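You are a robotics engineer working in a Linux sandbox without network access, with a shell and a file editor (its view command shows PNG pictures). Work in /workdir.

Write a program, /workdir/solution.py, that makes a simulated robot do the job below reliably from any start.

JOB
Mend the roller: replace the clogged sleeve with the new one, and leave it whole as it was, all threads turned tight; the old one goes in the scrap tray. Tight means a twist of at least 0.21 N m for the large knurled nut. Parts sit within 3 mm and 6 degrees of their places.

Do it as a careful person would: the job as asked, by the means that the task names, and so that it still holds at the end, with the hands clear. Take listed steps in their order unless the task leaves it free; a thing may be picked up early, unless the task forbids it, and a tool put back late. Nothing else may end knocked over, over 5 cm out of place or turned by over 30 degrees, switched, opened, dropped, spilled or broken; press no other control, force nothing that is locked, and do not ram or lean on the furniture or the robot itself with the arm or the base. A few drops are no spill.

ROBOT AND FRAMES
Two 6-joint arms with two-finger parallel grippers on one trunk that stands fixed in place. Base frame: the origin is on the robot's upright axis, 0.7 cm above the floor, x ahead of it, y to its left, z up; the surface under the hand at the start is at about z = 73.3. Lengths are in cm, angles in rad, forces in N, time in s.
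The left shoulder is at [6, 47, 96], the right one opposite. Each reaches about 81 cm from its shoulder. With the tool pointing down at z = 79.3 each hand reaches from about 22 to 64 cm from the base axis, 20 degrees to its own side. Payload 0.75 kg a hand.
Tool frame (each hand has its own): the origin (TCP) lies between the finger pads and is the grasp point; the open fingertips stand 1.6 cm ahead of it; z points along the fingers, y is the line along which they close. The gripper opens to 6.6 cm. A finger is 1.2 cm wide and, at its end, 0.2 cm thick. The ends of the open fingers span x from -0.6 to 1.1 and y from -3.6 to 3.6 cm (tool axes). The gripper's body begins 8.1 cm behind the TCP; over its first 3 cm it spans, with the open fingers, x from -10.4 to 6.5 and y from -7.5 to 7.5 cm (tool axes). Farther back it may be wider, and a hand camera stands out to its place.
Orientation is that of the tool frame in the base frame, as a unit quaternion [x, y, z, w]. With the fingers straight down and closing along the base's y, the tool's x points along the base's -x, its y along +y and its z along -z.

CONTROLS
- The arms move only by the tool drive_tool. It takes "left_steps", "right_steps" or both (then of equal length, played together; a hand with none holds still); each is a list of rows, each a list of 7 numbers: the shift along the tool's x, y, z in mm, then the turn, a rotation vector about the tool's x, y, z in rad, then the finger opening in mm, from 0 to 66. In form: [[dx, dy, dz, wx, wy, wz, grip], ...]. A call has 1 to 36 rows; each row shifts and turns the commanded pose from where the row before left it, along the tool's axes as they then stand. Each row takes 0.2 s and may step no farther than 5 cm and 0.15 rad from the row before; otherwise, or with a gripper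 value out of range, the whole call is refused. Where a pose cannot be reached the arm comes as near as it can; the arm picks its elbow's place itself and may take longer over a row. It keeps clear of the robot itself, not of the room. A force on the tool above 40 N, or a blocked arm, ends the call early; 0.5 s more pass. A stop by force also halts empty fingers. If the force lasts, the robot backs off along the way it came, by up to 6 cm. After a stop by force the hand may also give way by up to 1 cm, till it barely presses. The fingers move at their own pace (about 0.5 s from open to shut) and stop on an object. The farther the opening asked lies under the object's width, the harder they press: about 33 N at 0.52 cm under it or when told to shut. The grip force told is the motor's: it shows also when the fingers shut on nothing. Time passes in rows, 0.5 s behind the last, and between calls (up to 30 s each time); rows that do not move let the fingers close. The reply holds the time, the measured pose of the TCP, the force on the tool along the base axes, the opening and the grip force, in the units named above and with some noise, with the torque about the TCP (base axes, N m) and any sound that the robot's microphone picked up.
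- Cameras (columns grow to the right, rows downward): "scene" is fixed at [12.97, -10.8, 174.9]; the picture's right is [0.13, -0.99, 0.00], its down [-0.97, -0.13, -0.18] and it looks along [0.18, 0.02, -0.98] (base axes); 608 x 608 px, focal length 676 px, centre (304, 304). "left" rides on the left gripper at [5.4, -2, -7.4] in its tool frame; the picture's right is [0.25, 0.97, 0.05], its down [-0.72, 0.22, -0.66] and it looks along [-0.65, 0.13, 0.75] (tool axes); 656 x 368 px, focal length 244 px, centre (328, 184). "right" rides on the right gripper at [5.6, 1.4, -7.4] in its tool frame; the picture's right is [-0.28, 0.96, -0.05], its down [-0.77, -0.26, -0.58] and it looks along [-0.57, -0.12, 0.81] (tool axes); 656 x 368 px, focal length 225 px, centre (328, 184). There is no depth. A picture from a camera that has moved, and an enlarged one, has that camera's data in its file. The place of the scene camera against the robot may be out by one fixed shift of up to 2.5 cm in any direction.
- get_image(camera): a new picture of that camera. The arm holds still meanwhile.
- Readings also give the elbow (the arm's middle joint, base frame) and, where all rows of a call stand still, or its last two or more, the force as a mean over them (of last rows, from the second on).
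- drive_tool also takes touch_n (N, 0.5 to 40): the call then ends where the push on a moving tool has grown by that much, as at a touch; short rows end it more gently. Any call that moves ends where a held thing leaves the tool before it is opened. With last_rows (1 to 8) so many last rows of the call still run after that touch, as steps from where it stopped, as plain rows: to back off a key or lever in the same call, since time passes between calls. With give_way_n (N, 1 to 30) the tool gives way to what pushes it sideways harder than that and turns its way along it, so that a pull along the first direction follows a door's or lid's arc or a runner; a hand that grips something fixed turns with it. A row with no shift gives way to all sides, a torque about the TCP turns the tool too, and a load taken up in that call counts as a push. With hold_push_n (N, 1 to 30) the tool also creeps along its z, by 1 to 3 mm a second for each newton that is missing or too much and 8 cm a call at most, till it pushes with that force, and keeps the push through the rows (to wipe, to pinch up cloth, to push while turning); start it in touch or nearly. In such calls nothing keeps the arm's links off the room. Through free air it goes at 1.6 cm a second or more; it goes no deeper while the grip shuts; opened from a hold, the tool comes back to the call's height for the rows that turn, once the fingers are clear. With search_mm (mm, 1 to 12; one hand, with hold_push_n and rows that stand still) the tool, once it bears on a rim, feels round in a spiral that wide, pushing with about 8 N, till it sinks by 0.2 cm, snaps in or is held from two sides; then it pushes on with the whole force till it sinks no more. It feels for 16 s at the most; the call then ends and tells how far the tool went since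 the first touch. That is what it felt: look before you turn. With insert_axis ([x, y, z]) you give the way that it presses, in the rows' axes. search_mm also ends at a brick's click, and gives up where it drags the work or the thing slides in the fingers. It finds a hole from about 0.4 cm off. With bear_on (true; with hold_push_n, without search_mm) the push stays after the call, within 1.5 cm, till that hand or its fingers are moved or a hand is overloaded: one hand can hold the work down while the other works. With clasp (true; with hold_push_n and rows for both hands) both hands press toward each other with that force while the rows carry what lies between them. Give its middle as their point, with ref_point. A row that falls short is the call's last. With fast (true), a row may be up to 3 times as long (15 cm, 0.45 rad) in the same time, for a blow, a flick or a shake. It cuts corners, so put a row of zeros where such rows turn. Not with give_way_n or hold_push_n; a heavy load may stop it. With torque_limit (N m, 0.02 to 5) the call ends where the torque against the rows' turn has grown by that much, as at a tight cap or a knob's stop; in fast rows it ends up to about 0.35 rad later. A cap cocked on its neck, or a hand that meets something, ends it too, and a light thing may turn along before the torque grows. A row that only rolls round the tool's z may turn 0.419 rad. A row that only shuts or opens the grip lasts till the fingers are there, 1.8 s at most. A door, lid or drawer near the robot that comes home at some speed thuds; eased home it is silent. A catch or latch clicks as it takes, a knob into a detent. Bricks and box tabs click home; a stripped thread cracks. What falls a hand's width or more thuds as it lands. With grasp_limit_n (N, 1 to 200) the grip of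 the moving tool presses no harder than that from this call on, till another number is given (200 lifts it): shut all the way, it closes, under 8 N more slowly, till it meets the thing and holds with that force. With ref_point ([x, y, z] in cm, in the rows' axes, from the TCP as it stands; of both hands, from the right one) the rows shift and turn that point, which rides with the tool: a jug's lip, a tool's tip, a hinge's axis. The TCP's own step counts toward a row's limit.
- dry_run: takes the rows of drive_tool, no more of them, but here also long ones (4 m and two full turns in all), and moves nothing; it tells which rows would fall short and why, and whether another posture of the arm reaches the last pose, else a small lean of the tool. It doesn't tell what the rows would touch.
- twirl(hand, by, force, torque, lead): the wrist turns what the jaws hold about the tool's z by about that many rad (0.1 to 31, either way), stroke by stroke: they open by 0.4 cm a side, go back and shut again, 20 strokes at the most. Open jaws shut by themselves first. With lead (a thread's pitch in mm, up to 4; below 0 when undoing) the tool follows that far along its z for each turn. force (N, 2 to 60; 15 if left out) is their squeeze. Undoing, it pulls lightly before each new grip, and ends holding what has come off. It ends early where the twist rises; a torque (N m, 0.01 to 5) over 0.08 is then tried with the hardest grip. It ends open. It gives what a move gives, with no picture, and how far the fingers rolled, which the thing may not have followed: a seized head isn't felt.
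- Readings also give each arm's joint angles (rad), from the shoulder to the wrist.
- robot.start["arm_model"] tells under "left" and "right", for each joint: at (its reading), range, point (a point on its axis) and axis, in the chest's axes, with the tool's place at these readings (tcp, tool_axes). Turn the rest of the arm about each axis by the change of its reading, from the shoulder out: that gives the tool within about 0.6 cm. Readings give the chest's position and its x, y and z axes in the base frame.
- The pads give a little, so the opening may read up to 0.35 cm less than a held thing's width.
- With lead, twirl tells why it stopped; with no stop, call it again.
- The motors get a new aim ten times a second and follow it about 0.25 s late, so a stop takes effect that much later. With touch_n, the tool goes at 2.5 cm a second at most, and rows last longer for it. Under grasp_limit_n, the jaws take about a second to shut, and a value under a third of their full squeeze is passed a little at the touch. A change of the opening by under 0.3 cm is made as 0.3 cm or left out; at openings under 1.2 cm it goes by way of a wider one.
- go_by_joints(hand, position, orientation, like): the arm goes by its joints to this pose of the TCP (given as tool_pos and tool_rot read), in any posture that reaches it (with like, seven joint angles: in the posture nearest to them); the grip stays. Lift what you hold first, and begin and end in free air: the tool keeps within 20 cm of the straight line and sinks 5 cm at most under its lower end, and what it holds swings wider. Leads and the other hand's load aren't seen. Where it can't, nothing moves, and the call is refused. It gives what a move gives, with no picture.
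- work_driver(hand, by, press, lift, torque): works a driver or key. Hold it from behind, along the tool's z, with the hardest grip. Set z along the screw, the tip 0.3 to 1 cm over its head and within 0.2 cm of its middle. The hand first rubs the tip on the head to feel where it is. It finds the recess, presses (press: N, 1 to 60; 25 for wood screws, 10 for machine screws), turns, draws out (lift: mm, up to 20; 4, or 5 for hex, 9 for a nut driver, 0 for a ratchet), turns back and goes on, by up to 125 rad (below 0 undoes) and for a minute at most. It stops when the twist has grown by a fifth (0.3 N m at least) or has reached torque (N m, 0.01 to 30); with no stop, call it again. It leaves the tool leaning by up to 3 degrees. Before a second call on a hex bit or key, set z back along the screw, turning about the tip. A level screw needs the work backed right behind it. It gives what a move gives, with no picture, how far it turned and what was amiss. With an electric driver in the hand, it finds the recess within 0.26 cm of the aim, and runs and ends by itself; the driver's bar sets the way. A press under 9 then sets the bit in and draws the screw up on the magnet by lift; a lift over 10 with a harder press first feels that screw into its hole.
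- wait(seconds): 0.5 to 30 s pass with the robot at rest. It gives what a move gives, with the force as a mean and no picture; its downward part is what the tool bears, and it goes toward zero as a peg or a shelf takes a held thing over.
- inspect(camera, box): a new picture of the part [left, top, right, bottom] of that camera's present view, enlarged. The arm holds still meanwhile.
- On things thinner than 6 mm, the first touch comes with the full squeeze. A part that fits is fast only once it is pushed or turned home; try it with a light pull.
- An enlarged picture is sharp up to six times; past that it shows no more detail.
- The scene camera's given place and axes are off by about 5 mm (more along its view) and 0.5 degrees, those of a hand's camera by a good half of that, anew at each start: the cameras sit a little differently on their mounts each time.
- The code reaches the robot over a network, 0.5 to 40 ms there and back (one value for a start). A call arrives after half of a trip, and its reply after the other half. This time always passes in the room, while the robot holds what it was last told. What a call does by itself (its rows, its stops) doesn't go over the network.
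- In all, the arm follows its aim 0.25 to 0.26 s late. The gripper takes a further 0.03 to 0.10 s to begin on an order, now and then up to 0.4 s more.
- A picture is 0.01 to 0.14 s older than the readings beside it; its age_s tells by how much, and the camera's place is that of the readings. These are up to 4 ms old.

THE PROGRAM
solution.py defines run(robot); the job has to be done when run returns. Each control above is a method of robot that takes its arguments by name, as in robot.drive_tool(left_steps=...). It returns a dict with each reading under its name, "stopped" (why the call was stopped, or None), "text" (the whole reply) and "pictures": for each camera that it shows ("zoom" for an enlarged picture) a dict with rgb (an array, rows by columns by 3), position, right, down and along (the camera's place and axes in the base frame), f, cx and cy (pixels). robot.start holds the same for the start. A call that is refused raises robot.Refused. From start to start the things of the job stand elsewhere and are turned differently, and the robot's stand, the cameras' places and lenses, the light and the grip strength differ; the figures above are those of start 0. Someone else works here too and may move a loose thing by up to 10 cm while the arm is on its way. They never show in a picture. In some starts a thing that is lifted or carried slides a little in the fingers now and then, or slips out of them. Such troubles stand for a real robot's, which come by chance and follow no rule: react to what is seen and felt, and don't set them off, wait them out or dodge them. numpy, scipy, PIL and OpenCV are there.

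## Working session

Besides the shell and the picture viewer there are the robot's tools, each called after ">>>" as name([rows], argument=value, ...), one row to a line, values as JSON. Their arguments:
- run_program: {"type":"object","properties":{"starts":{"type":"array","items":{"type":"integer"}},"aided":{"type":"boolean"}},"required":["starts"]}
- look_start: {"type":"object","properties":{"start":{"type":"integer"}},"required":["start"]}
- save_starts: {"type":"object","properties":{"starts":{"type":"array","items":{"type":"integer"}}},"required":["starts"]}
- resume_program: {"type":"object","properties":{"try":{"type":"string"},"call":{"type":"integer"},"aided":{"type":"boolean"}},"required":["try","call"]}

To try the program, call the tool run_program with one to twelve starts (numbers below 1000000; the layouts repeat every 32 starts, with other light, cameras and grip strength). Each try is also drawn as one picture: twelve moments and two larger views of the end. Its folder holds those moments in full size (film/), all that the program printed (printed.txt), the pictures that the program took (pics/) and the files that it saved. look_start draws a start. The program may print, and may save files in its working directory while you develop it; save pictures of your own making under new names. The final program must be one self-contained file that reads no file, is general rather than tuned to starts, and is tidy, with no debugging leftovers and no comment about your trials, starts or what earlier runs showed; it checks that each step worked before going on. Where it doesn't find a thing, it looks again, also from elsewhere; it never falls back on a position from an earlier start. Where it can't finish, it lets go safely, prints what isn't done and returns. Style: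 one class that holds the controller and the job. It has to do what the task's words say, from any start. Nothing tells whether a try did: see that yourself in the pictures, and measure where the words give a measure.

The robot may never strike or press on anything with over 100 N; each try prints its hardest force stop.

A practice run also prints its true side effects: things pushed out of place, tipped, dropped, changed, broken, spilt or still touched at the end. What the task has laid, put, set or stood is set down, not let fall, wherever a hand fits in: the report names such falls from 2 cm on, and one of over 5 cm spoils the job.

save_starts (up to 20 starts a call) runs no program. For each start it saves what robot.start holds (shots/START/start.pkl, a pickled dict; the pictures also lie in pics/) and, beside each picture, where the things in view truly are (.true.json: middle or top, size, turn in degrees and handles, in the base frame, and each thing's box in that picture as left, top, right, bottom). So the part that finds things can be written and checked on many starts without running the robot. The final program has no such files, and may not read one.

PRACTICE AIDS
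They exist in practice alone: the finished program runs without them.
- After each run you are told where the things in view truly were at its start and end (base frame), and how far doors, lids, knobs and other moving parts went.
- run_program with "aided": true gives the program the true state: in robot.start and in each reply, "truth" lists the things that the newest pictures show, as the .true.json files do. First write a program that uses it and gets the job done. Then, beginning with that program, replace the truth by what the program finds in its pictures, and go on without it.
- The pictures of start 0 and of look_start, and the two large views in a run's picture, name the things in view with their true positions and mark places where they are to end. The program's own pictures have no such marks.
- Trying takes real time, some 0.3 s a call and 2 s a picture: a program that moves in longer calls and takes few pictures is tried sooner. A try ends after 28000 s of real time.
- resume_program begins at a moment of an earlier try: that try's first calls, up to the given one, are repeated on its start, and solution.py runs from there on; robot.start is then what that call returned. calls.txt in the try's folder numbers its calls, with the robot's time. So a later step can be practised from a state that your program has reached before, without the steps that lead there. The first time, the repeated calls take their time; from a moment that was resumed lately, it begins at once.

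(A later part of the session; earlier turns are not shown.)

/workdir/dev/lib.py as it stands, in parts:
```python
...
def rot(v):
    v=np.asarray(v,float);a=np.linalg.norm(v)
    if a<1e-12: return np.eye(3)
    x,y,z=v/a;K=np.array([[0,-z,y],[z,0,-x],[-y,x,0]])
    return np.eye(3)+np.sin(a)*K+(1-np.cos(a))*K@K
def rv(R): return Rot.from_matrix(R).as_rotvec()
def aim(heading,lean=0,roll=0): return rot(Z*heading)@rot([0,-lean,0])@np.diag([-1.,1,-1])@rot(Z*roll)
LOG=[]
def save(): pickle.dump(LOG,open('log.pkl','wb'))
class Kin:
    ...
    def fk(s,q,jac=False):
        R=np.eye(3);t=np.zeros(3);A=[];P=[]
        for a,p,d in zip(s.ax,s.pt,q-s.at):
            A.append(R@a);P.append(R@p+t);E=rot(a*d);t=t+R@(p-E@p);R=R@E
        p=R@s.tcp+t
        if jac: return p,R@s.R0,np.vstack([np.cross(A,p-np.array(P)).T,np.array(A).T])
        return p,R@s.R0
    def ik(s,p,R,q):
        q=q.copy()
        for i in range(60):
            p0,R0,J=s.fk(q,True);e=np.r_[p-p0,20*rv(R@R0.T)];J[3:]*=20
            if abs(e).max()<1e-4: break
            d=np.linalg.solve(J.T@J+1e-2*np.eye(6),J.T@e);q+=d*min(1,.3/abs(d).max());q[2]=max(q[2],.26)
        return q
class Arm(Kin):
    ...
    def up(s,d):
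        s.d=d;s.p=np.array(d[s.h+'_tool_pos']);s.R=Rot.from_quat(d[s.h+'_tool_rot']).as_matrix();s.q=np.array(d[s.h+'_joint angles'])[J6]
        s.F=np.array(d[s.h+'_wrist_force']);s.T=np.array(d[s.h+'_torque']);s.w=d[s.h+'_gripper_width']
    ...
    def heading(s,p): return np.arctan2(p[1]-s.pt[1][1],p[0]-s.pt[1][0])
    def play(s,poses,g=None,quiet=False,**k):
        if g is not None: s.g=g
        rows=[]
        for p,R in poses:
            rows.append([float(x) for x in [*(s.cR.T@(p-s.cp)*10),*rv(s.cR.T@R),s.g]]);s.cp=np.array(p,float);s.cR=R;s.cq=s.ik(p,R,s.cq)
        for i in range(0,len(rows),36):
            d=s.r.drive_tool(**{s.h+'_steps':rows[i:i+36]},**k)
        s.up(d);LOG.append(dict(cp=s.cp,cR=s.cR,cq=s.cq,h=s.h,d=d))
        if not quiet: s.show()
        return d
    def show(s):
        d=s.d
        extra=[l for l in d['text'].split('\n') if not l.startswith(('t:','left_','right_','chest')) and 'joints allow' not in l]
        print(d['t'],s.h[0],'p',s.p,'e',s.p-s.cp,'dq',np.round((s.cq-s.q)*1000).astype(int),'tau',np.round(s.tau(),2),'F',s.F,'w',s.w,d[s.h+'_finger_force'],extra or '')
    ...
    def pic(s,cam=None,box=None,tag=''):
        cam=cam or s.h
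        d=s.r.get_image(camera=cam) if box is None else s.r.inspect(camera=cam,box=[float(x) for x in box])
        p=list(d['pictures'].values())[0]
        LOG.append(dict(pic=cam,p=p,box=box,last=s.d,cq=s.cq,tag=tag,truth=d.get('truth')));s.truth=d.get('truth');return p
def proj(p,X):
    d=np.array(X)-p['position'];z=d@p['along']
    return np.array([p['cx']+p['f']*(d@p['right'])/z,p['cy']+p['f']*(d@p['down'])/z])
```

```bash
cd /workdir; cat >> dev/lib.py <<'E'
class Arm2(Arm):
    def __init__(s,robot,h,off):
        super().__init__(robot,h);s.off=np.radians(off)
        s.hi=np.array([4,4,6,5,4,5])*1e-3;s.lo=np.array([-4,-12,-14,-5,-5,-5])*1e-3
    def jump(s,q):
        p,R=s.fk(q)
        d=s.r.go_by_joints(hand=s.h,position=p.tolist(),orientation=Rot.from_matrix(R).as_quat().tolist(),like=np.insert(q,2,0).tolist())
        s.up(d);s.cp,s.cR,s.cq=p,R,q.copy();s.tq=q.copy();s.show()
    def true(s,q=None): return s.fk((s.q if q is None else q)+s.off)
    def solve(s,p,R,q=None): return s.ik(p,R,(s.tq if q is None else q)+s.off)-s.off
    def bias(s,d,thr=1e-3): return np.where(d>thr,s.hi,np.where(d<-thr,s.lo,(s.hi+s.lo)/2))
    def learn(s,d,thr=1e-3,gain=.8):
        e=s.cq-s.q;up=d>thr;dn=d<-thr
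        dh=np.where(up,gain*(e-s.hi),0);dl=np.where(dn,gain*(e-s.lo),0)
        s.hi+=dh;s.lo+=dl
        s.lo=np.where(up,np.minimum(s.lo,s.hi-.003),s.lo);s.hi=np.where(dn,np.maximum(s.hi,s.lo+.003),s.hi)
    def path(s,qs,hold=1,learn=True,**k):
        prev=s.q;c=[]
        for q in qs:
            d=q-prev if len(qs)==1 else (q-prev)*len(qs);c.append(q+s.bias(d));prev=q
        c+=[c[-1]]*hold;s.tq=qs[-1]
        r=s.play([s.fk(q) for q in c],**k)
        if learn:s.learn(d)
        return r
    def line(s,p,R=None,step=2.,**k):
        p0,R0=s.true(s.tq);R=R0 if R is None else R;w=rv(R0.T@R);p=np.array(p,float)
        n=int(max(1,np.ceil(np.linalg.norm(p-p0)/step),np.ceil(np.linalg.norm(w)/.09)));q=s.tq;qs=[]
        for i in range(n):
            q=s.solve(p0+(p-p0)*(i+1)/n,R0@rot(w*(i+1)/n),q);qs.append(q)
        return s.path(qs,**k)
    def roll(s,a,dz=0,**k):
        p0,R0=s.true(s.tq);q1=s.solve(p0+Z*dz,R0);q1[5]=a;n=int(np.ceil(abs(a-s.tq[5])/.12))+1
        return s.path([s.tq+(q1-s.tq)*(i+1)/n for i in range(n)],learn=False,**k)
    def settle(s,tol=.05,n=8):
        p,R=s.true(s.tq);hist=[]
        for i in range(n+1):
            e=s.true()[0]-p;hist.append('%.1f/%.1f'%(np.hypot(*e[:2])*10,e[2]*10))
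            if (np.hypot(*e[:2])<tol and abs(e[2])<2*tol) or i==n:break
            s.path([s.tq],quiet=True)
        print('settle',' '.join(hist),np.round(s.lo*1000).astype(int),np.round(s.hi*1000).astype(int))
E
cat > solution.py <<'E'
import sys,time;sys.path.insert(0,'/workdir/dev')
from lib import *
sys.stdout=open('out.txt','w')
def run(robot):
  try: job(robot)
  finally: save();sys.stdout.flush()
def job(robot):
    T={t['name']:t for t in robot.start['truth']}
    A=Arm2(robot,'right',[2.729,0.272,-0.184,-6.407,-0.391,2.703]);O=Arm2(robot,'left',[-1.23,0.076,-0.048,1.823,2.097,-0.968])
    c=np.array(T['black tip cap']['centre'])
    O.jump(np.array([.7,-.1,1.5,0,1.3,0]));A.jump(np.array([.7,-.1,1.5,0,1.3,0]))
    ho=O.heading(c);u=np.array([np.cos(ho),np.sin(ho),0])
    O.line(c-u*22+Z*8,aim(ho,.9));O.line(c-u*16-Z*0,aim(ho,.9));O.settle()
    def look(X=None,z=True):
        X=A.p if X is None else X
        p=O.pic();uv=proj(p,X);S={t['name']:t for t in O.truth}
        if z and 80<uv[0]<570 and 50<uv[1]<310:O.pic(box=[uv[0]-80,uv[1]-45,uv[0]+80,uv[1]+45])
        if z:A.pic();S.update({t['name']:t for t in A.truth})
        T.update(S)
        print('   true',A.true()[0],[(k[-5:],t['centre'],t['yaw'],t['tilt']) for k,t in S.items() if k in('black tip cap','large knurled nut','paint roller frame')])
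    h=A.heading(c);Rd=aim(h)
    A.line(c+Z*8,Rd,g=40,quiet=True);A.settle()
    for d in ([0,0,4],[.2,0,4],[.2,.2,4],[0,0,4.2],[0,0,3],[0,0,1]):
        A.line(c+d,quiet=True);A.settle()
    look()
    A.play([(A.cp,A.cR)],g=0);look()
    for i in range(8): A.line(c+Z*(1.25+.25*i),learn=False);look(z=False)
    A.line(c+Z*4)
    bz=T['paint roller frame']['foot_top_z'][0]
    pk=c*[1,1,0]+[-12,0,bz]
    A.line([*pk[:2],A.cp[2]],quiet=True);A.line(pk+Z*3,quiet=True);A.settle()
    A.line(pk+Z*1.8,step=.3,learn=False);look();A.play([(A.cp,A.cR)],g=45);A.line([*pk[:2],c[2]+4],quiet=True);A.line(c+Z*4,quiet=True);look()
    n=np.array(T['large knurled nut']['centre'])
    A.roll(2.9,quiet=True);A.line(n+Z*3,quiet=True);A.settle()
    for i in range(6):
        n=np.array(T['large knurled nut']['centre'])
        A.line(n+Z*.9,quiet=True);A.settle()
        A.play([(A.cp,A.cR)],g=0)
        for a in (1.45,0,-1.45,-2.9) if i==0 else (-2.9,):
            A.roll(a,dz=.04 if i==0 else .15);look(z=a==-2.9)
        A.play([(A.cp,A.cR)],g=45,quiet=True);A.roll(2.9,quiet=True)
E
```

```text
(no output)
```

>>> run_program(starts=[4], aided=true)

```text
start 4: the program ran to its end; ended at 277 s after 196 calls; force stops 0; side effects: none; picture: runs/010_start4/film.png
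truly, at the start (base frame, cm): new sleeve middle [48.0, -21.4, 80.2], turned -70.0 degrees; blue end disc middle [40.5, -9.8, 89.8], turned -88.0 degrees; steel bush middle [40.5, -9.8, 91.5], turned -88.0 degrees; large knurled nut middle [40.5, -9.8, 93.0], turned -88.0 degrees; black tip cap middle [40.5, -9.8, 95.3], turned -88.0 degrees; clogged sleeve middle [40.5, -9.8, 85.1], turned -88.0 degrees; scrap top [28.2, -28.0, 75.8], turned 176.0 degrees; paint roller frame middle [40.2, -2.3, 85.3], turned -88.0 degrees; scrap tray middle [28.2, -28.0, 76.7], turned 176.0 degrees; roller job board middle [35.6, -9.1, 75.0], turned -93.0 degrees
truly, at the end (base frame, cm): blue end disc middle [40.6, -9.9, 80.3], turned -88.0 degrees; new sleeve middle [48.0, -21.4, 80.2], turned -70.0 degrees; blue end disc middle [40.6, -9.9, 89.8], turned -88.0 degrees; steel bush middle [40.5, -9.9, 91.4], turned -88.0 degrees; large knurled nut middle [40.6, -9.9, 93.7], turned 108.0 degrees; black tip cap middle [28.5, -10.0, 76.3], turned -88.0 degrees; clogged sleeve middle [40.6, -9.9, 85.1], turned -88.0 degrees; scrap top [28.2, -28.0, 75.8], turned 176.0 degrees; paint roller frame middle [40.3, -2.4, 85.3], turned -88.0 degrees; roller job board middle [35.6, -9.1, 75.0], turned -93.0 degrees; scrap tray middle [28.2, -28.0, 76.7], turned 176.0 degrees; roller leaflet middle [69.5, -11.3, 87.8], turned -106.0 degrees
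```

```bash
cd /workdir; cat runs/010_start4/out.txt | sed 's/  */ /g; s/tau \[[^]]*\]//; s/ e \[[^]]*\]//'
```

```text
1.7 l p [ 37.49 20.18 112.48] dq [ -7 -27 6 2 -12 -10]  F [ 6.7 -7.6 5.7] w 6.6 0.1 
2.9 r p [ 37.46 -20.65 111.85] dq [ 4 -21 -18 -3 -6 -14]  F [ 0.1 -0.5 -4.2] w 6.6 0.1 
5.5 l p [ 28.52 8.44 103.1 ] dq [ 6 -5 -3 -13 -11 17]  F [ 0.4 -1.2 4.3] w 6.6 0.0 
7.2 l p [31.66 3.12 95.67] dq [ 3 -6 -16 104 -11 -103]  F [-3.9 7.7 0.5] w 6.6 0.0 
settle 2.9/-2.5 1.0/-1.1 2.7/-2.9 1.3/-3.6 0.9/-2.3 2.8/-0.8 0.2/0.1 [ -5 -26 -19 4 -1 -218] [ 5 -6 -1 212 2 -8]
settle 0.6/-9.1 0.5/-7.0 1.1/-0.8 0.3/-5.1 1.7/-1.6 0.4/-0.6 [ -4 -31 -21 2 1 -4] [ 3 -4 -6 5 4 6]
settle 0.4/-0.7 [ -4 -32 -21 2 2 -4] [ 3 -4 -7 5 5 6]
settle 1.7/-0.8 1.2/-0.6 0.9/-0.2 0.9/-0.2 1.6/-0.4 1.0/0.4 0.6/-3.5 1.1/-1.4 0.5/1.3 [ -3 -33 -18 -1 1 -6] [ 6 -7 -15 5 7 6]
settle 0.5/0.4 1.6/1.1 0.6/-1.0 0.6/-1.0 0.8/-1.6 1.2/-1.0 1.0/0.3 0.9/0.6 0.9/0.9 [ -7 -35 -15 0 -5 -9] [ 2 -11 -2 3 2 4]
settle 1.1/0.3 1.2/-0.6 1.1/-0.3 0.8/0.3 0.8/-0.6 0.9/-0.6 1.4/0.9 0.2/0.9 [ -7 -36 -13 1 -6 -9] [ 3 -11 1 4 -3 -1]
settle 0.5/-0.3 [ -7 -37 -13 1 -6 -8] [ 3 -11 2 4 -3 -1]
settle 2.0/-2.1 0.5/1.3 0.4/1.3 0.3/0.8 [ -7 -34 -14 1 -7 -8] [ 3 -9 -1 4 -3 2]
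 true [40.524 -9.807 96.379] [('d nut', [40.5, -9.8, 93.0], -88.0, 0), ('p cap', [40.5, -9.8, 95.3], -88.0, 0), ('frame', [40.2, -2.3, 85.3], -88.0, 0)]
50.2 r p [40.45 -9.9 96.7 ] dq [-4 -8 -8 1 -4 0]  F [-9.2 -9.3 -0.4] w 1.64 33.1 
 true [40.398 -9.69 96.379] [('d nut', [40.5, -9.8, 93.0], -88.0, 0), ('p cap', [40.5, -9.8, 95.3], -88.0, 0), ('frame', [40.2, -2.3, 85.3], -88.0, 0)]
51.2 r p [40.46 -9.89 96.7 ] dq [ -9 -14 -9 -2 -6 -4]  F [-12.1 -10.1 -3.1] w 1.64 32.7 
 true [40.402 -9.627 96.413] [('d nut', [40.5, -9.8, 93.0], -88.0, 0), ('p cap', [40.5, -9.8, 95.3], -88.0, 1), ('frame', [40.2, -2.3, 85.3], -88.0, 0)]
52.1 r p [40.46 -9.9 96.71] dq [ -9 -41 -16 -2 2 -4]  F [ 1.1 4.4 -5.8] w 1.64 33.0 
 true [40.402 -9.627 96.413] [('d nut', [40.5, -9.8, 93.0], -88.0, 0), ('p cap', [40.5, -9.8, 95.3], -88.0, 1), ('frame', [40.2, -2.3, 85.3], -88.0, 0)]
53.1 r p [40.45 -9.91 96.72] dq [ -9 -41 -24 -2 10 -4]  F [ -2.7 -0.2 -10.9] w 1.64 33.3 
 true [40.402 -9.627 96.413] [('d nut', [40.5, -9.8, 93.0], -88.0, 0), ('p cap', [40.5, -9.8, 95.3], -88.0, 1), ('frame', [40.2, -2.3, 85.3], -88.0, 0)]
54.0 r p [40.42 -9.91 96.73] dq [ -9 -42 -31 -2 16 -4]  F [ -6.9 -5.4 -16.5] w 1.64 33.2 
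 true [40.375 -9.657 96.414] [('d nut', [40.5, -9.8, 93.0], -88.0, 0), ('p cap', [40.5, -9.8, 95.3], -88.0, 0), ('frame', [40.2, -2.3, 85.3], -88.0, 0)]
55.0 r p [ 40.6 -10.04 97.67] dq [ -6 -34 -22 1 8 -4]  F [ 0.6 2.8 -4.3] w 1.64 32.5 ['heard: pop']
 true [40.557 -9.772 97.329] [('d nut', [40.4, -9.8, 93.0], -88.0, 0), ('p cap', [40.7, -10.0, 96.3], -88.0, 1), ('frame', [40.2, -2.3, 85.3], -88.0, 0)]
55.9 r p [ 40.59 -10.05 98.04] dq [ -1 -19 -19 2 4 -4]  F [-5.9 -4.9 -4.5] w 1.64 33.1 
 true [40.548 -9.781 97.76 ] [('d nut', [40.4, -9.8, 93.0], -88.0, 0), ('p cap', [40.7, -10.0, 96.6], -88.0, 1), ('frame', [40.2, -2.3, 85.3], -88.0, 0)]
56.8 r p [ 40.59 -10.06 98.09] dq [ -1 -7 -26 2 10 -4]  F [-5.3 -4.9 -1.1] w 1.64 32.7 
 true [40.535 -9.795 97.79 ] [('d nut', [40.4, -9.8, 93.0], -88.0, 0), ('p cap', [40.6, -10.0, 96.7], -88.0, 1), ('frame', [40.2, -2.3, 85.3], -88.0, 0)]
57.8 r p [ 40.56 -10.06 98.32] dq [ -1 -7 -27 2 10 -4]  F [-8.8 -8.1 -3.7] w 1.64 32.6 
 true [40.511 -9.821 98. ] [('d nut', [40.4, -9.8, 93.0], -88.0, 0), ('p cap', [40.6, -10.0, 96.9], -88.0, 1), ('frame', [40.2, -2.3, 85.3], -88.0, 0)]
58.7 r p [ 40.53 -10.1 99.24] dq [ -1 -7 -31 1 12 -4]  F [-9. -7.4 -5. ] w 1.64 32.7 
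settle 0.8/1.7 1.1/-0.1 2.1/-0.5 1.2/-0.1 0.5/-0.1 0.8/-0.1 0.5/-0.1 [ -7 -32 -28 0 1 -5] [ 6 -6 0 4 4 2]
71.0 r p [ 28.69 -10.16 77.64] dq [ 0 1 -2 -1 -6 -1]  F [-1.5 -2.4 8.7] w 1.64 32.3 
 true [28.394 -9.914 77.41 ] [('d nut', [40.4, -9.8, 93.0], -88.0, 0), ('p cap', [28.4, -10.0, 76.3], -88.0, 0), ('frame', [40.2, -2.3, 85.3], -88.0, 0)]
71.9 r p [ 28.65 -10.25 77.27] dq [ 0 -8 -2 2 -3 -1]  F [ 0.9 -0.1 4.6] w 4.52 0.0 
 true [40.647 -9.944 99.099] [('d nut', [40.4, -9.8, 93.0], -88.0, 0), ('p cap', [28.4, -10.0, 76.3], -88.0, 0), ('frame', [40.2, -2.3, 85.3], -88.0, 0)]
settle 0.5/-2.3 1.2/2.4 1.3/-1.2 0.8/-1.2 0.6/-0.4 0.6/-0.4 0.5/3.5 1.6/2.3 0.4/0.2 [ -3 -33 -8 1 -6 -4] [ 6 -7 2 4 -3 2]
settle 0.4/-2.9 0.4/-0.3 [ -3 -32 -10 0 -3 -4] [ 6 -10 0 4 3 2]
95.1 r p [ 40.28 -10.03 94.17] dq [ 0 -32 -11 -2 -2 -2]  F [ 9.5 9.3 -0.2] w 2.8 33.3 
98.6 r p [ 40.32 -10.03 94.18] dq [ 0 -20 -9 -1 4 -11]  F [-2.2 -1.1 -0.6] w 2.8 32.7 
 true [40.255 -9.782 93.866] [('d nut', [40.4, -9.8, 93.1], -5.0, 0), ('p cap', [28.4, -10.0, 76.3], -88.0, 0), ('frame', [40.2, -2.3, 85.3], -88.0, 0)]
102.1 r p [ 40.3 -10. 94.21] dq [ 0 -20 -10 -1 5 -14]  F [-4.6 -4.6 0.4] w 2.8 32.6 
 true [40.266 -9.776 93.866] [('d nut', [40.4, -9.9, 93.1], 78.0, 0), ('p cap', [28.4, -10.0, 76.3], -88.0, 0), ('frame', [40.2, -2.4, 85.3], -88.0, 0)]
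105.7 r p [40.27 -9.98 94.21] dq [ -2 -18 -10 1 4 -9]  F [-1.8 0.2 0. ] w 2.8 32.8 
 true [40.208 -9.731 93.996] [('d nut', [40.4, -9.9, 93.1], 161.0, 0), ('p cap', [28.4, -10.0, 76.3], -88.0, 0), ('frame', [40.2, -2.4, 85.3], -88.0, 0)]
109.2 r p [ 40.26 -10. 94.24] dq [ 0 -19 -11 2 5 -12]  F [2.2 3. 3.5] w 2.8 33.0 
 true [40.285 -9.816 93.997] [('d nut', [40.4, -9.9, 93.2], -116.0, 0), ('p cap', [28.4, -10.0, 76.3], -88.0, 0), ('frame', [40.2, -2.4, 85.3], -88.0, 0)]
settle 1.1/-1.9 0.2/-1.9 0.2/-1.0 1.3/0.2 0.5/-1.9 1.5/2.2 0.8/-1.0 0.6/-1.0 0.6/-1.0 [ -3 -32 -15 -1 1 -18] [ 6 -10 -6 5 7 -2]
130.6 r p [ 40.26 -10.07 94.22] dq [ -1 -22 -15 2 4 -14]  F [6.4 6.5 2.7] w 2.76 33.5 
141.8 r p [ 40.25 -10.05 94.34] dq [ -3 -22 -17 1 6 -12]  F [1.7 0.9 0.1] w 2.76 32.9 
 true [40.181 -9.779 94.116] [('d nut', [40.4, -9.9, 93.3], -142.0, 0), ('p cap', [28.4, -10.0, 76.3], -88.0, 0), ('frame', [40.2, -2.4, 85.3], -88.0, 0)]
settle 0.5/-2.3 0.4/-1.8 1.1/-0.3 1.7/-0.3 0.8/-0.3 0.8/-0.3 0.7/-0.9 0.3/-0.9 [ -2 -33 -26 -1 9 -14] [ 6 -10 -6 2 14 5]
162.3 r p [ 40.28 -10.1 94.37] dq [ -1 -22 -27 -1 12 -3]  F [ 2.9 2.9 -0.2] w 2.72 33.2 
173.5 r p [ 40.25 -10.06 94.46] dq [ -3 -24 -27 2 11 -10]  F [-5.2 -5.1 -0.5] w 2.72 33.9 
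 true [40.192 -9.826 94.205] [('d nut', [40.4, -9.9, 93.4], -167.0, 0), ('p cap', [28.4, -10.0, 76.3], -88.0, 0), ('frame', [40.2, -2.4, 85.3], -88.0, 0)]
settle 0.9/-1.0 0.5/-0.4 0.4/-2.5 1.2/-2.5 1.3/-0.4 0.5/-0.4 2.7/-1.3 1.8/0.1 2.8/-2.8 [ -4 -36 -30 -2 8 -10] [ 6 -10 -12 1 11 2]
195.0 r p [ 40.15 -10.32 94.22] dq [ -2 -24 -16 0 8 -3]  F [2.5 2.9 1.6] w 2.72 33.2 
206.3 r p [ 40.15 -10.2 94.38] dq [ -2 -29 -32 -1 1 -8]  F [-1.7 -1.1 0.5] w 2.72 33.1 
 true [40.129 -9.984 94.065] [('d nut', [40.6, -9.9, 93.5], 165.0, 0), ('p cap', [28.4, -10.0, 76.3], -88.0, 0), ('frame', [40.3, -2.4, 85.3], -88.0, 0)]
settle 1.5/1.4 0.8/-0.3 0.4/-0.9 [ -6 -36 -29 -2 7 -13] [ 6 -10 -14 5 16 2]
222.4 r p [40.4 -9.94 94.58] dq [ -6 -24 -28 3 12 -6]  F [-0.3 -1. 0.5] w 2.72 33.3 
233.6 r p [40.46 -9.99 94.66] dq [ -5 -24 -30 1 18 -16]  F [-3.8 -1.8 -3.3] w 2.72 32.9 
 true [40.429 -9.734 94.418] [('d nut', [40.5, -9.9, 93.6], 136.0, 0), ('p cap', [28.5, -10.0, 76.3], -88.0, 0), ('frame', [40.2, -2.4, 85.3], -88.0, 0)]
settle 1.0/-3.0 1.2/-3.0 1.8/1.2 3.2/0.9 0.7/-1.8 1.7/-1.8 0.3/-0.3 [ -3 -36 -38 1 15 -11] [ 4 -10 -24 4 24 1]
253.2 r p [40.43 -9.98 94.76] dq [ -3 -23 -36 2 18 -10]  F [-7.6 -6.7 -0.2] w 2.72 33.2 
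264.4 r p [ 40.47 -10.02 94.86] dq [ -3 -26 -37 3 23 -19]  F [-2.3 -0.2 0.1] w 2.72 32.4 
 true [40.377 -9.79 94.52 ] [('d nut', [40.6, -9.9, 93.7], 108.0, 0), ('p cap', [28.5, -10.0, 76.3], -88.0, 0), ('frame', [40.3, -2.4, 85.3], -88.0, 0)]
```

```bash
cd /workdir; cp solution.py dev/exp010.py; cat > solution.py <<'E'
import sys,time;sys.path.insert(0,'/workdir/dev')
from lib import *
sys.stdout=open('out.txt','w')
np.set_printoptions(precision=1)
def run(robot):
  try: job(robot)
  finally: save();sys.stdout.flush()
def job(robot):
    A=Arm2(robot,'right',[0]*6)
    A.jump(np.array([0,.55,.9,0,1.69,0]))
    def test(name,rows,n=14):
        F=[];Q=[]
        for i in range(n):
            s=(-1)**i
            d=robot.drive_tool(right_steps=[[s*x for x in r[:6]]+[r[6] if s>0 else 66] for r in rows]);A.up(d)
            d=robot.wait(seconds=1);A.up(d);F.append(A.F[0]);Q.append(A.q[4])
        print(name,np.array(F),np.round((np.array(Q)-A.cq[4])*1000).astype(int),(A.p-A.cp)*10)
    test('zero',[[0,0,0,0,0,0,66]])
    test('grip',[[0,0,0,0,0,0,50]])
    for a in (1e-4,1e-3,4e-3,2e-2): test(f'roll {a}',[[0,0,0,0,0,a,66]])
    for a in (.02,.1,.3,.6,1.2): test(f'y {a}',[[0,a,0,0,0,0,66]])
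    test('y 30x.04',[[0,.04,0,0,0,0,66]]*30)
    test('y 1.2+hold',[[0,1.2,0,0,0,0,66]]+[[0,0,0,0,0,0,66]]*3)
    for i in range(3):test('z 5',[[0,0,5,0,0,0,66]],n=20)
    for i in range(3):test('z 30',[[0,0,30,0,0,0,66]],n=20)
    for i in range(2):test('z 30 grip',[[0,0,30,0,0,0,40]],n=20)
    for i in range(2):test('roll',[[0,0,0,0,0,.4,66]]*6,n=10)
    print(A.d['t']);test('roll',[[0,0,0,0,0,.4,66]]*6,n=2);print(A.d['t'])
    print(robot.dry_run(right_steps=[[0,0,0,0,0,0,66]]))
E
```

```text
(no output)
```

>>> run_program(starts=[4], aided=true)

```text
start 4: the program ran to its end; ended at 940 s after 730 calls; force stops 0; side effects: none; picture: runs/011_start4/film.png
truly, at the start (base frame, cm): new sleeve middle [48.0, -21.4, 80.2], turned -70.0 degrees; blue end disc middle [40.5, -9.8, 89.8], turned -88.0 degrees; steel bush middle [40.5, -9.8, 91.5], turned -88.0 degrees; large knurled nut middle [40.5, -9.8, 93.0], turned -88.0 degrees; black tip cap middle [40.5, -9.8, 95.3], turned -88.0 degrees; clogged sleeve middle [40.5, -9.8, 85.1], turned -88.0 degrees; scrap top [28.2, -28.0, 75.8], turned 176.0 degrees; paint roller frame middle [40.2, -2.3, 85.3], turned -88.0 degrees; scrap tray middle [28.2, -28.0, 76.7], turned 176.0 degrees; roller job board middle [35.6, -9.1, 75.0], turned -93.0 degrees
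truly, at the end (base frame, cm): new sleeve middle [48.0, -21.4, 80.2], turned -70.0 degrees; blue end disc middle [40.5, -9.8, 89.8], turned -88.0 degrees; steel bush middle [40.5, -9.8, 91.5], turned -88.0 degrees; large knurled nut middle [40.5, -9.8, 93.0], turned -88.0 degrees; black tip cap middle [40.5, -9.8, 95.3], turned -88.0 degrees; clogged sleeve middle [40.5, -9.8, 85.1], turned -88.0 degrees; scrap top [28.2, -28.0, 75.8], turned 176.0 degrees; paint roller frame middle [40.2, -2.3, 85.3], turned -88.0 degrees; roller job board middle [35.6, -9.1, 75.0], turned -93.0 degrees; roller leaflet middle [69.5, -11.3, 87.8], turned -106.0 degrees; scrap tray middle [28.2, -28.0, 76.7], turned 176.0 degrees
```

```bash
cd /workdir; cat runs/011_start4/out.txt | sed 's/  */ /g'; tail -3 runs/010_start4/calls.txt
```

```text
1.5 r p [ 56.3 -47.1 101.2] e [-0.3 -0.1 -0.9] dq [ 3 -3 -27 -2 8 -3] tau [-0.2 1.8 4.3 -0. 3.1 0.1] F [-16.1 -0.1 -5.4] w 6.6 0.2 
zero [-16.4 -15. -16.1 -16.1 -16.4 -16.9 -16.3 -15.6 -16.8 -16.3 -16.6 -16.6 -16.7 -16. ] [-6 -6 -6 -6 -6 -6 -6 -6 -6 -6 -6 -6 -6 -6] [-2.4 -1.1 -9. ]
grip [-16.6 -16.5 -5.7 -10.5 4.5 2.5 -12.1 8.8 -9.5 -14.2 -4.2 6.1 -14.9 -5.3] [ 1 3 -1 -1 -4 -4 1 -8 -1 1 -1 -6 1 -1] [ -1.5 -1. -10.8]
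roll 0.0001 [ -5.1 4.8 4.4 4.2 4.6 -13.4 -6.2 -6.4 -6.6 -6. -5.7 -6.1 0.7 -0.1] [-1 -6 -6 -6 -6 -2 -2 -2 -2 -2 -2 -2 -2 -2] [ -1. -1.1 -10.7]
roll 0.001 [ 0.6 -6.8 -6. -5. -5.9 -4.9 -5.8 -7.2 -6.6 -1. -0.8 -0.8 7.6 7.6] [-2 -2 -2 -2 -2 -2 -2 -2 -2 -4 -4 -4 -4 -4] [ -0.7 -1.1 -10.7]
roll 0.004 [ 7.1 -3.6 -2.6 -3.5 -3.8 2.6 -5.5 -5.5 -5.5 -6.8 5.1 6.2 6.6 -12.6] [-4 -4 -4 -4 -4 -4 -4 -4 -4 -4 -4 -4 -4 -2] [ -0.9 -1.1 -10.7]
roll 0.02 [-14.2 -10.1 -16.2 -0.2 -0.1 0.4 -5.4 -4.5 -15. -4.6 -4.6 3.2 -6.6 -14.9] [ 1 1 5 -1 -2 -2 -2 -2 1 5 5 -1 -2 1] [ -1.6 -1.1 -10.7]
y 0.02 [-15.2 -13.5 -14.1 -14.1 -14.3 -14.7 -14.4 -14.2 -14.3 -13.7 -13.9 -14.2 -13.2 -14.3] [1 1 1 1 1 1 1 1 1 1 1 1 1 1] [ -1.5 -1.1 -10.7]
y 0.1 [-13.4 -14.7 -13.8 -14.2 -14.7 -13.7 -15. -14.2 -13.5 -8. -7.4 -7.4 -7.6 -8.8] [1 1 1 1 1 1 1 1 1 1 1 1 1 1] [ -1.5 -1.1 -10.7]
y 0.3 [ -1.4 -10.8 -8.5 -9.7 -9.8 -10.2 -3.1 -2.8 -2.8 -3.6 -9.3 -10.5 -10.6 -9.8] [-1 1 1 1 1 1 1 1 1 1 1 1 1 1] [ -1.4 -1.1 -10.4]
y 0.6 [ -3.3 -3.3 -15.4 -15. -8.5 -3.1 -4.1 -3.9 -4. -4.2 -3.5 -4.2 -4.3 -11.2] [1 1 1 1 1 1 1 1 1 1 1 1 1 1] [ -1.5 -0.7 -10.5]
y 1.2 [ -4.3 -4.6 -5.2 -15.4 -15.1 -4.7 2.4 -8.2 -12.9 -15.8 -7.2 -8.6 -16.3 0.1] [1 1 1 3 3 3 1 1 1 3 3 3 3 1] [-0.4 -0.1 -9.3]
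y 30x.04 [ 0.3 0.2 0.6 0.3 0.1 0.4 0.3 0.2 1.2 0.6 0.4 0.5 -0.2 0.6] [1 1 1 1 1 1 1 1 1 1 1 1 1 1] [-0.4 -0.1 -9.4]
y 1.2+hold [ 1. -6. 2.7 -3.2 -7.6 2.8 6.4 -1.6 4.5 -1.4 5.6 -6.2 -1.9 -3.6] [ 1 1 1 1 3 1 -1 -1 -1 -1 -1 1 1 1] [-0.8 -0.3 -9.3]
z 5 [ 6.8 -11.9 6.2 -14.4 5.1 -11.1 4.7 -14.4 7.1 -14.5 4.5 -15. 3.2 -14.4 5.5 -12. 7.6 -11.4 7.9 -13.9] [-18 -1 -16 3 -11 1 -13 3 -14 1 -14 1 -11 1 -14 -2 -18 -4 -16 -1] [ -1.6 -0.3 -11.9]
z 5 [ -2.3 -15.9 2.9 -14. 4. -13.5 6.3 -12.8 3.3 -12.8 9.9 -10.6 8.6 -6. 5. -13.3 7. -8.1 8.2 -14.1] [-11 3 -9 1 -11 1 -13 -1 -14 -4 -20 -4 -14 -8 -16 -1 -16 -4 -18 1] [ -1.8 -0.3 -11.3]
z 5 [ 6.9 -12.4 7.4 -11.9 6.5 -15.7 7.5 -8.9 7.6 -10.6 8.9 -10.3 8.4 -10.3 7.6 -10. 6.5 -8. -1.9 -10.4] [-18 -1 -16 -1 -14 5 -16 3 -18 -4 -18 -2 -18 -2 -14 -2 -14 -4 -9 1] [ -2.2 -0.1 -11.8]
z 30 [ 9.3 -14.4 8.7 -11.8 7.9 -13.5 11. -14.6 7.7 -10.2 10.2 -11.1 14.3 -9.5 12.3 -9.8 11.9 -6.8 13.9 -5.9] [-102 10 -95 3 -98 5 -100 1 -95 3 -97 -1 -102 3 -105 -2 -102 -8 -110 -13] [ -3.3 1.1 -18.4]
z 30 [ 12.7 -11. 12.6 -12.8 12.3 -10.7 9.4 -13.2 8.4 -13. 8.8 -12.5 3.9 -13.8 9.1 -9.9 12.5 -9.7 9.6 -13.4] [-109 -4 -112 -4 -105 -4 -105 -1 -100 -1 -97 3 -90 3 -102 -4 -107 -8 -105 -6] [ -1.6 -0.5 -13.4]
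z 30 [ 13.6 -11.6 10.7 -13.2 11.1 -13. 9.3 -16.6 10.9 -14.3 14. -7.3 16.1 -5.8 14. -12.7 11.2 -12.2 9.2 -14. ] [-116 -13 -110 -2 -103 1 -102 5 -100 3 -105 -8 -109 -6 -103 1 -102 -1 -102 -2] [ -0.6 -0.8 -12.9]
z 30 grip [ 15. -7.8 14.6 -5.3 12.9 -10.8 10.8 -6.9 13.7 -7.6 15.4 -7.4 12.5 -9.8 6.9 -12.6 6.6 -5.2 8.1 -11.1] [-110 -6 -109 -8 -102 -4 -102 -8 -105 3 -112 -6 -102 -6 -103 -2 -114 -16 -109 -8] [ -2.5 -1.2 -14.1]
z 30 grip [ 8.1 -12.7 12.2 -11.2 7.3 -16.3 13.7 -9.3 6.3 -8.7 11.9 -1.9 14.9 -9.2 9.5 -8.4 10.7 -11.2 12.4 -7.3] [-102 -4 -114 -6 -98 8 -109 -2 -103 -4 -100 -8 -103 -1 -98 -11 -100 -4 -105 -8] [ -2.4 -0.5 -16.4]
roll [ -5.6 10. -3.8 -4.4 11.6 7.4 -6.7 -2.4 5.4 -12. ] [-2 -4 -4 -1 -9 -2 -1 3 -2 5] [ -1.2 -0.2 -10.5]
roll [ -4.8 10.8 -4.1 -1.2 -13.4 -4.2 7.2 5.9 1.1 -11.4] [-1 -4 -1 1 3 -1 -6 -2 -2 5] [ -1.3 -0.4 -10.1]
933.6
roll [-9.5 6.5] [-2 -4] [ -0.1 -0.5 -11.7]
940.1
{'stopped': None, 'text': 'every row is in reach', 'every row is in reach': '', 'truth': [{'name': 'new sleeve', 'centre': [48.0, -21.4, 80.2], 'size': [5.2, 5.2, 9.7], 'yaw': -70.0, 'tilt': 0, 'foot_top_z': [75.4, 85.1]}, {'name': 'blue end disc', 'centre': [40.5, -9.8, 89.8], 'size': [4.3, 4.3, 2.1], 'yaw': -88.0, 'tilt': 180, 'foot_top_z': [88.7, 90.9]}, {'name': 'steel bush', 'centre': [40.5, -9.8, 91.5], 'size': [2.1, 2.1, 1.2], 'yaw': -88.0, 'tilt': 0, 'foot_top_z': [90.9, 92.0]}, {'name': 'large knurled nut', 'centre': [40.5, -9.8, 93.0], 'size': [2.9, 2.9, 1.9], 'yaw': -88.0, 'tilt': 0, 'foot_top_z': [92.1, 94.0]}, {'name': 'black tip cap', 'centre': [40.5, -9.8, 95.3], 'size': [1.7, 1.7, 1.8], 'yaw': -88.0, 'tilt': 0, 'foot_top_z': [94.4, 96.2]}, {'name': 'clogged sleeve', 'centre': [40.5, -9.8, 85.1], 'size': [5.2, 5.2, 9.7], 'yaw': -88.0, 'tilt': 0, 'foot_top_z': [80.2, 89.9]},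 {'name': 'scrap', 'top': [28.2, -28.0, 75.8], 'size': [13.4, 11.7], 'yaw': 176.0}, {'name': 'paint roller frame', 'centre': [40.2, -2.3, 85.3], 'size': [22.8, 8.7, 19.9], 'yaw': -88.0, 'tilt': 0, 'foot_top_z': [75.4, 95.2]}, {'name': 'roller job board', 'centre': [35.6, -9.1, 75.0], 'size': [57.3, 34.3, 0.9], 'yaw': -93.0, 'tilt': 0, 'foot_top_z': [74.5, 75.4]}, {'name': 'roller leaflet', 'centre': [69.5, -11.3, 87.8], 'size': [42.0, 19.3, 26.5], 'yaw': -106.0, 'tilt': 0, 'foot_top_z': [74.5, 101.1]}, {'name': 'scrap tray', 'centre': [28.2, -28.0, 76.7], 'size': [13.9, 12.3, 2.5], 'yaw': 176.0, 'tilt': 0, 'foot_top_z': [75.4, 77.9]}], 'pictures': {}}
194 265.4 s drive_tool
195 273.1 s drive_tool
196 276.6 s drive_tool
```

```bash
cd /workdir; python3 - <<'E'
s=open('dev/lib.py').read()
s=s.replace("""            rows.append([float(x) for x in [*(s.cR.T@(p-s.cp)*10),*rv(s.cR.T@R),s.g]]);s.cp=np.array(p,float);s.cR=R;s.cq=s.ik(p,R,s.cq)
""","""            sh=np.round(s.cR.T@(p-s.cp)*10,1);w=np.round(rv(s.cR.T@R),3)
            if np.linalg.norm(sh)<.3 or abs(w[2])>.15: sh*=0
            if abs(w[2])>.15: w[:2]=0
            rows.append([float(x) for x in [*sh,*w,s.g]]);s.cp=s.cp+s.cR@sh/10;s.cR=s.cR@rot(w);s.cq=s.ik(s.cp,s.cR,s.cq)
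""")
s+='''
    def spin(s,a,step=.4,**k):
        n=int(np.ceil(abs(a-s.cq[5])/step));w=rv(s.cR.T@s.fk(s.cq+[0,0,0,0,0,(a-s.cq[5])/n])[1])[2]
        s.tq=s.tq.copy();s.tq[5]=a
        return s.play([(s.cp,s.cR@rot(Z*w*(i+1))) for i in range(n)],**k)
'''
s=s.replace("gain=.8","gain=.5")
open('dev/lib.py','w').write(s)
E
cat > dev/head.py <<'E'
import sys,time;sys.path.insert(0,'/workdir/dev')
from lib import *
sys.stdout=open('out.txt','w')
def run(robot):
  try: job(robot)
  finally: save();sys.stdout.flush()
def restore(A,run):
    l=[l for l in pickle.load(open(f'/workdir/runs/{run}/log.pkl','rb')) if l.get('h')==A.h][-1]
    A.cp,A.cR,A.cq=l['cp'],l['cR'],l['cq'];A.tq=A.q.copy();LOG.append(l)
E
cat dev/head.py - > solution.py <<'E'
def job(robot):
    T={}
    A=Arm2(robot,'right',[2.729,0.272,-0.184,-6.407,-0.391,2.703]);O=Arm2(robot,'left',[-1.23,0.076,-0.048,1.823,2.097,-0.968])
    restore(A,'010_start4');restore(O,'010_start4');A.g=45
    def look(X=None,z=True):
        X=A.p if X is None else X
        p=O.pic();uv=proj(p,X);S={t['name']:t for t in O.truth}
        if z and 80<uv[0]<570 and 50<uv[1]<310:O.pic(box=[uv[0]-80,uv[1]-45,uv[0]+80,uv[1]+45])
        if z:A.pic();S.update({t['name']:t for t in A.truth})
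        T.update(S)
        print('   true',A.true()[0],[(k[-5:],t['centre'],t['yaw'],t['tilt']) for k,t in S.items() if k in('large knurled nut','paint roller frame')])
    look();n=np.array(T['large knurled nut']['centre'])
    A.line(n+Z*7,quiet=True);A.jump(A.solve(n+Z*6,aim(A.heading(n),0,2.85)))
    for i in range(24):
        n=np.array(T['large knurled nut']['centre'])
        A.line(n+Z*.9,quiet=True);A.settle(.08,4)
        A.play([A.fk(A.q+A.bias(np.zeros(6)))],g=0,quiet=True)
        A.spin(-2.9,quiet=True)
        p=A.true()[0];A.tq=A.q.copy();A.line(p+Z*.35,learn=False);look(z=i%4==0)
        if T['large knurled nut']['centre'][2]-n[2]>.35: break
        A.line(p,learn=False,quiet=True)
        A.play([(A.cp,A.cR)],g=45,quiet=True);A.spin(2.9,quiet=True);A.tq=A.solve(p,aim(A.heading(n),0,2.85))
    look()
E
```

```text
(no output)
```

>>> resume_program(try="010_start4", call=196, aided=true)

```text
start 4: the program ran to its end; ended at 304 s after 30 calls; force stops 0; side effects: rl nut is still touched; picture: runs/012_start4/film.png
truly, at the start (base frame, cm): new sleeve middle [48.0, -21.4, 80.2], turned -70.0 degrees; blue end disc middle [40.5, -9.8, 89.8], turned -88.0 degrees; steel bush middle [40.5, -9.8, 91.5], turned -88.0 degrees; large knurled nut middle [40.5, -9.8, 93.0], turned -88.0 degrees; black tip cap middle [40.5, -9.8, 95.3], turned -88.0 degrees; clogged sleeve middle [40.5, -9.8, 85.1], turned -88.0 degrees; scrap top [28.2, -28.0, 75.8], turned 176.0 degrees; paint roller frame middle [40.2, -2.3, 85.3], turned -88.0 degrees; scrap tray middle [28.2, -28.0, 76.7], turned 176.0 degrees; roller job board middle [35.6, -9.1, 75.0], turned -93.0 degrees
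truly, at the end (base frame, cm): blue end disc middle [40.5, -9.9, 80.3], turned -88.0 degrees; new sleeve middle [48.0, -21.4, 80.2], turned -70.0 degrees; blue end disc middle [40.5, -9.9, 89.8], turned -88.0 degrees; steel bush middle [40.5, -9.9, 91.4], turned -88.0 degrees; large knurled nut middle [40.5, -9.9, 94.4], turned 41.0 degrees; black tip cap middle [28.5, -10.0, 76.3], turned -88.0 degrees; clogged sleeve middle [40.5, -9.9, 85.1], turned -88.0 degrees; scrap top [28.2, -28.0, 75.8], turned 176.0 degrees; paint roller frame middle [40.2, -2.4, 85.3], turned -88.0 degrees; roller job board middle [35.6, -9.1, 75.0], turned -93.0 degrees; scrap tray middle [28.2, -28.0, 76.7], turned 176.0 degrees; roller leaflet middle [69.5, -11.3, 87.8], turned -106.0 degrees
```

```bash
cd /workdir; cat > dev/o.sh <<'E'
cat /workdir/runs/$1*/out.txt | sed 's/  */ /g; s/tau \[[^]]*\]//; s/ e \[[^]]*\]//; s/ p \[[^]]*\]//'
E
sh dev/o.sh 012
```

```text
 true [40.409 -9.759 94.43 ] [('d nut', [40.6, -9.9, 93.7], 108.0, 0), ('frame', [40.3, -2.4, 85.3], -88.0, 0)]
279.1 r dq [ -3 -14 1 2 -4 -10]  F [-1.8 -2.5 1.8] w 4.52 0.1 
settle 1.5/-6.9 1.5/-4.8 4.8/-7.1 6.0/-0.0 2.7/-3.7 [ -6 -34 -23 -3 -4 -7] [ 3 -8 2 4 4 4]
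289.2 r dq [ -3 -39 -22 0 2 3]  F [-4. -4. -9.] w 2.56 33.5 
 true [40.05 -9.891 94.29 ] [('d nut', [40.4, -9.9, 93.8], 74.0, 0), ('frame', [40.2, -2.4, 85.3], -88.0, 0)]
settle 1.3/1.8 3.8/-3.9 0.9/1.2 0.2/-1.4 [ -6 -33 -22 -3 -1 -7] [ 3 -6 -6 4 3 4]
304.1 r dq [ -1 -32 -13 1 -5 4]  F [-3. -3.2 -5.4] w 2.72 33.0 
 true [40.415 -9.811 95.161] [('d nut', [40.5, -9.9, 94.4], 41.0, 0), ('frame', [40.2, -2.4, 85.3], -88.0, 0)]
 true [40.415 -9.811 95.161] [('d nut', [40.5, -9.9, 94.4], 41.0, 0), ('frame', [40.2, -2.4, 85.3], -88.0, 0)]
```

```bash
cd /workdir; tail -1 runs/012_start4/calls.txt; cat > dev/head2.py <<'E'
def setup(robot,prev,names=('large knurled nut','paint roller frame')):
    T={}
    A=Arm2(robot,'right',[2.729,0.272,-0.184,-6.407,-0.391,2.703]);O=Arm2(robot,'left',[-1.23,0.076,-0.048,1.823,2.097,-0.968])
    restore(A,prev);restore(O,prev);A.lo=np.array([-5,-33,-20,-3,-3,-7])*1e-3;A.hi=np.array([4,-7,-4,4,3,4])*1e-3
    def look(X=None,z=True):
        X=A.p if X is None else X
        p=O.pic();uv=proj(p,X);S={t['name']:t for t in O.truth}
        if z and 80<uv[0]<570 and 50<uv[1]<310:O.pic(box=[uv[0]-80,uv[1]-45,uv[0]+80,uv[1]+45])
        if z:
            p=A.pic();S.update({t['name']:t for t in A.truth});uv=proj(p,A.p-Z*1.5);A.pic(box=[uv[0]-130,uv[1]-73,uv[0]+130,uv[1]+73])
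        T.update(S)
        print('   true',A.true()[0],'q5',A.q[5],'Tz',A.T[2],[(k[-5:],t['centre'],t['yaw'],t['tilt']) for k,t in S.items() if k in names])
    return T,A,O,look
E
cat dev/head.py dev/head2.py - > solution.py <<'E'
def job(robot):
    T,A,O,look=setup(robot,'012_start4');A.g=0
    p=A.true()[0]
    A.line(p+Z*1.5,step=.3,learn=False);look(z=False)
    A.line(p+Z*3.5,step=.3,learn=False);look()
    A.line(p+Z*2.5,step=.3);A.settle();look()
    for dz in (1.5,.5,-.5,-.8):
        A.line(p+Z*dz,step=.2,learn=False);look(z=False)
    A.play([(A.cp,A.cR)],g=0,grasp_limit_n=10)
    for a in (-1.5,0,1.5,2.9):
        A.spin(a,torque_limit=.15);look(z=False)
    for i in range(10):
        p=A.true()[0];A.play([(A.cp,A.cR)],g=45,quiet=True);A.spin(-2.9,quiet=True)
        n=np.array(T['large knurled nut']['centre'])
        A.line(n+Z*.9,quiet=True);A.settle(.1,4)
        A.play([A.fk(A.q+A.bias(np.zeros(6)))],g=0,quiet=True)
        d=A.spin(2.9,step=.2,torque_limit=.15);look(z=False)
        if d['stopped']:break
E
```

```text
226 304.1 s get_image
```

>>> resume_program(try="012_start4", call=226, aided=true)

```text
start 4: the program crashed; ended at 443 s after 82 calls; force stops 0; side effects: rl nut is still touched; picture: runs/013_start4/film.png
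truly, at the start (base frame, cm): new sleeve middle [48.0, -21.4, 80.2], turned -70.0 degrees; blue end disc middle [40.5, -9.8, 89.8], turned -88.0 degrees; steel bush middle [40.5, -9.8, 91.5], turned -88.0 degrees; large knurled nut middle [40.5, -9.8, 93.0], turned -88.0 degrees; black tip cap middle [40.5, -9.8, 95.3], turned -88.0 degrees; clogged sleeve middle [40.5, -9.8, 85.1], turned -88.0 degrees; scrap top [28.2, -28.0, 75.8], turned 176.0 degrees; paint roller frame middle [40.2, -2.3, 85.3], turned -88.0 degrees; scrap tray middle [28.2, -28.0, 76.7], turned 176.0 degrees; roller job board middle [35.6, -9.1, 75.0], turned -93.0 degrees
truly, at the end (base frame, cm): blue end disc middle [44.1, -9.9, 80.4], turned -76.0 degrees; new sleeve middle [48.1, -21.4, 80.2], turned -70.0 degrees; blue end disc middle [44.0, -9.9, 89.9], turned -76.0 degrees; steel bush middle [43.9, -9.8, 91.5], turned -76.0 degrees; large knurled nut middle [43.9, -9.8, 93.1], turned -124.0 degrees; black tip cap middle [28.5, -9.9, 76.3], turned -88.0 degrees; clogged sleeve middle [44.0, -9.9, 85.1], turned -76.0 degrees; scrap top [28.3, -28.0, 75.8], turned 176.0 degrees; paint roller frame middle [42.3, -2.5, 85.4], turned -77.0 degrees; roller job board middle [35.6, -9.1, 75.0], turned -93.0 degrees; roller leaflet middle [69.5, -11.3, 87.8], turned -106.0 degrees; scrap tray middle [28.3, -28.0, 76.7], turned 176.0 degrees
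Traceback (most recent call last):
  File "solution.py", line 5, in run
    try: job(robot)
         ~~~^^^^^^^
  File "solution.py", line 38, in job
    A.play([A.fk(A.q+A.bias(np.zeros(6)))],g=0,quiet=True)
    ~~~~~~^^^^^^^^^^^^^^^^^^^^^^^^^^^^^^^^^^^^^^^^^^^^^^^^
  File "/workdir/dev/lib.py", line 56, in play
    d=s.r.drive_tool(**{s.h+'_steps':rows[i:i+36]},**k)
Refused: row 1 steps farther than a row can; nothing moved
```

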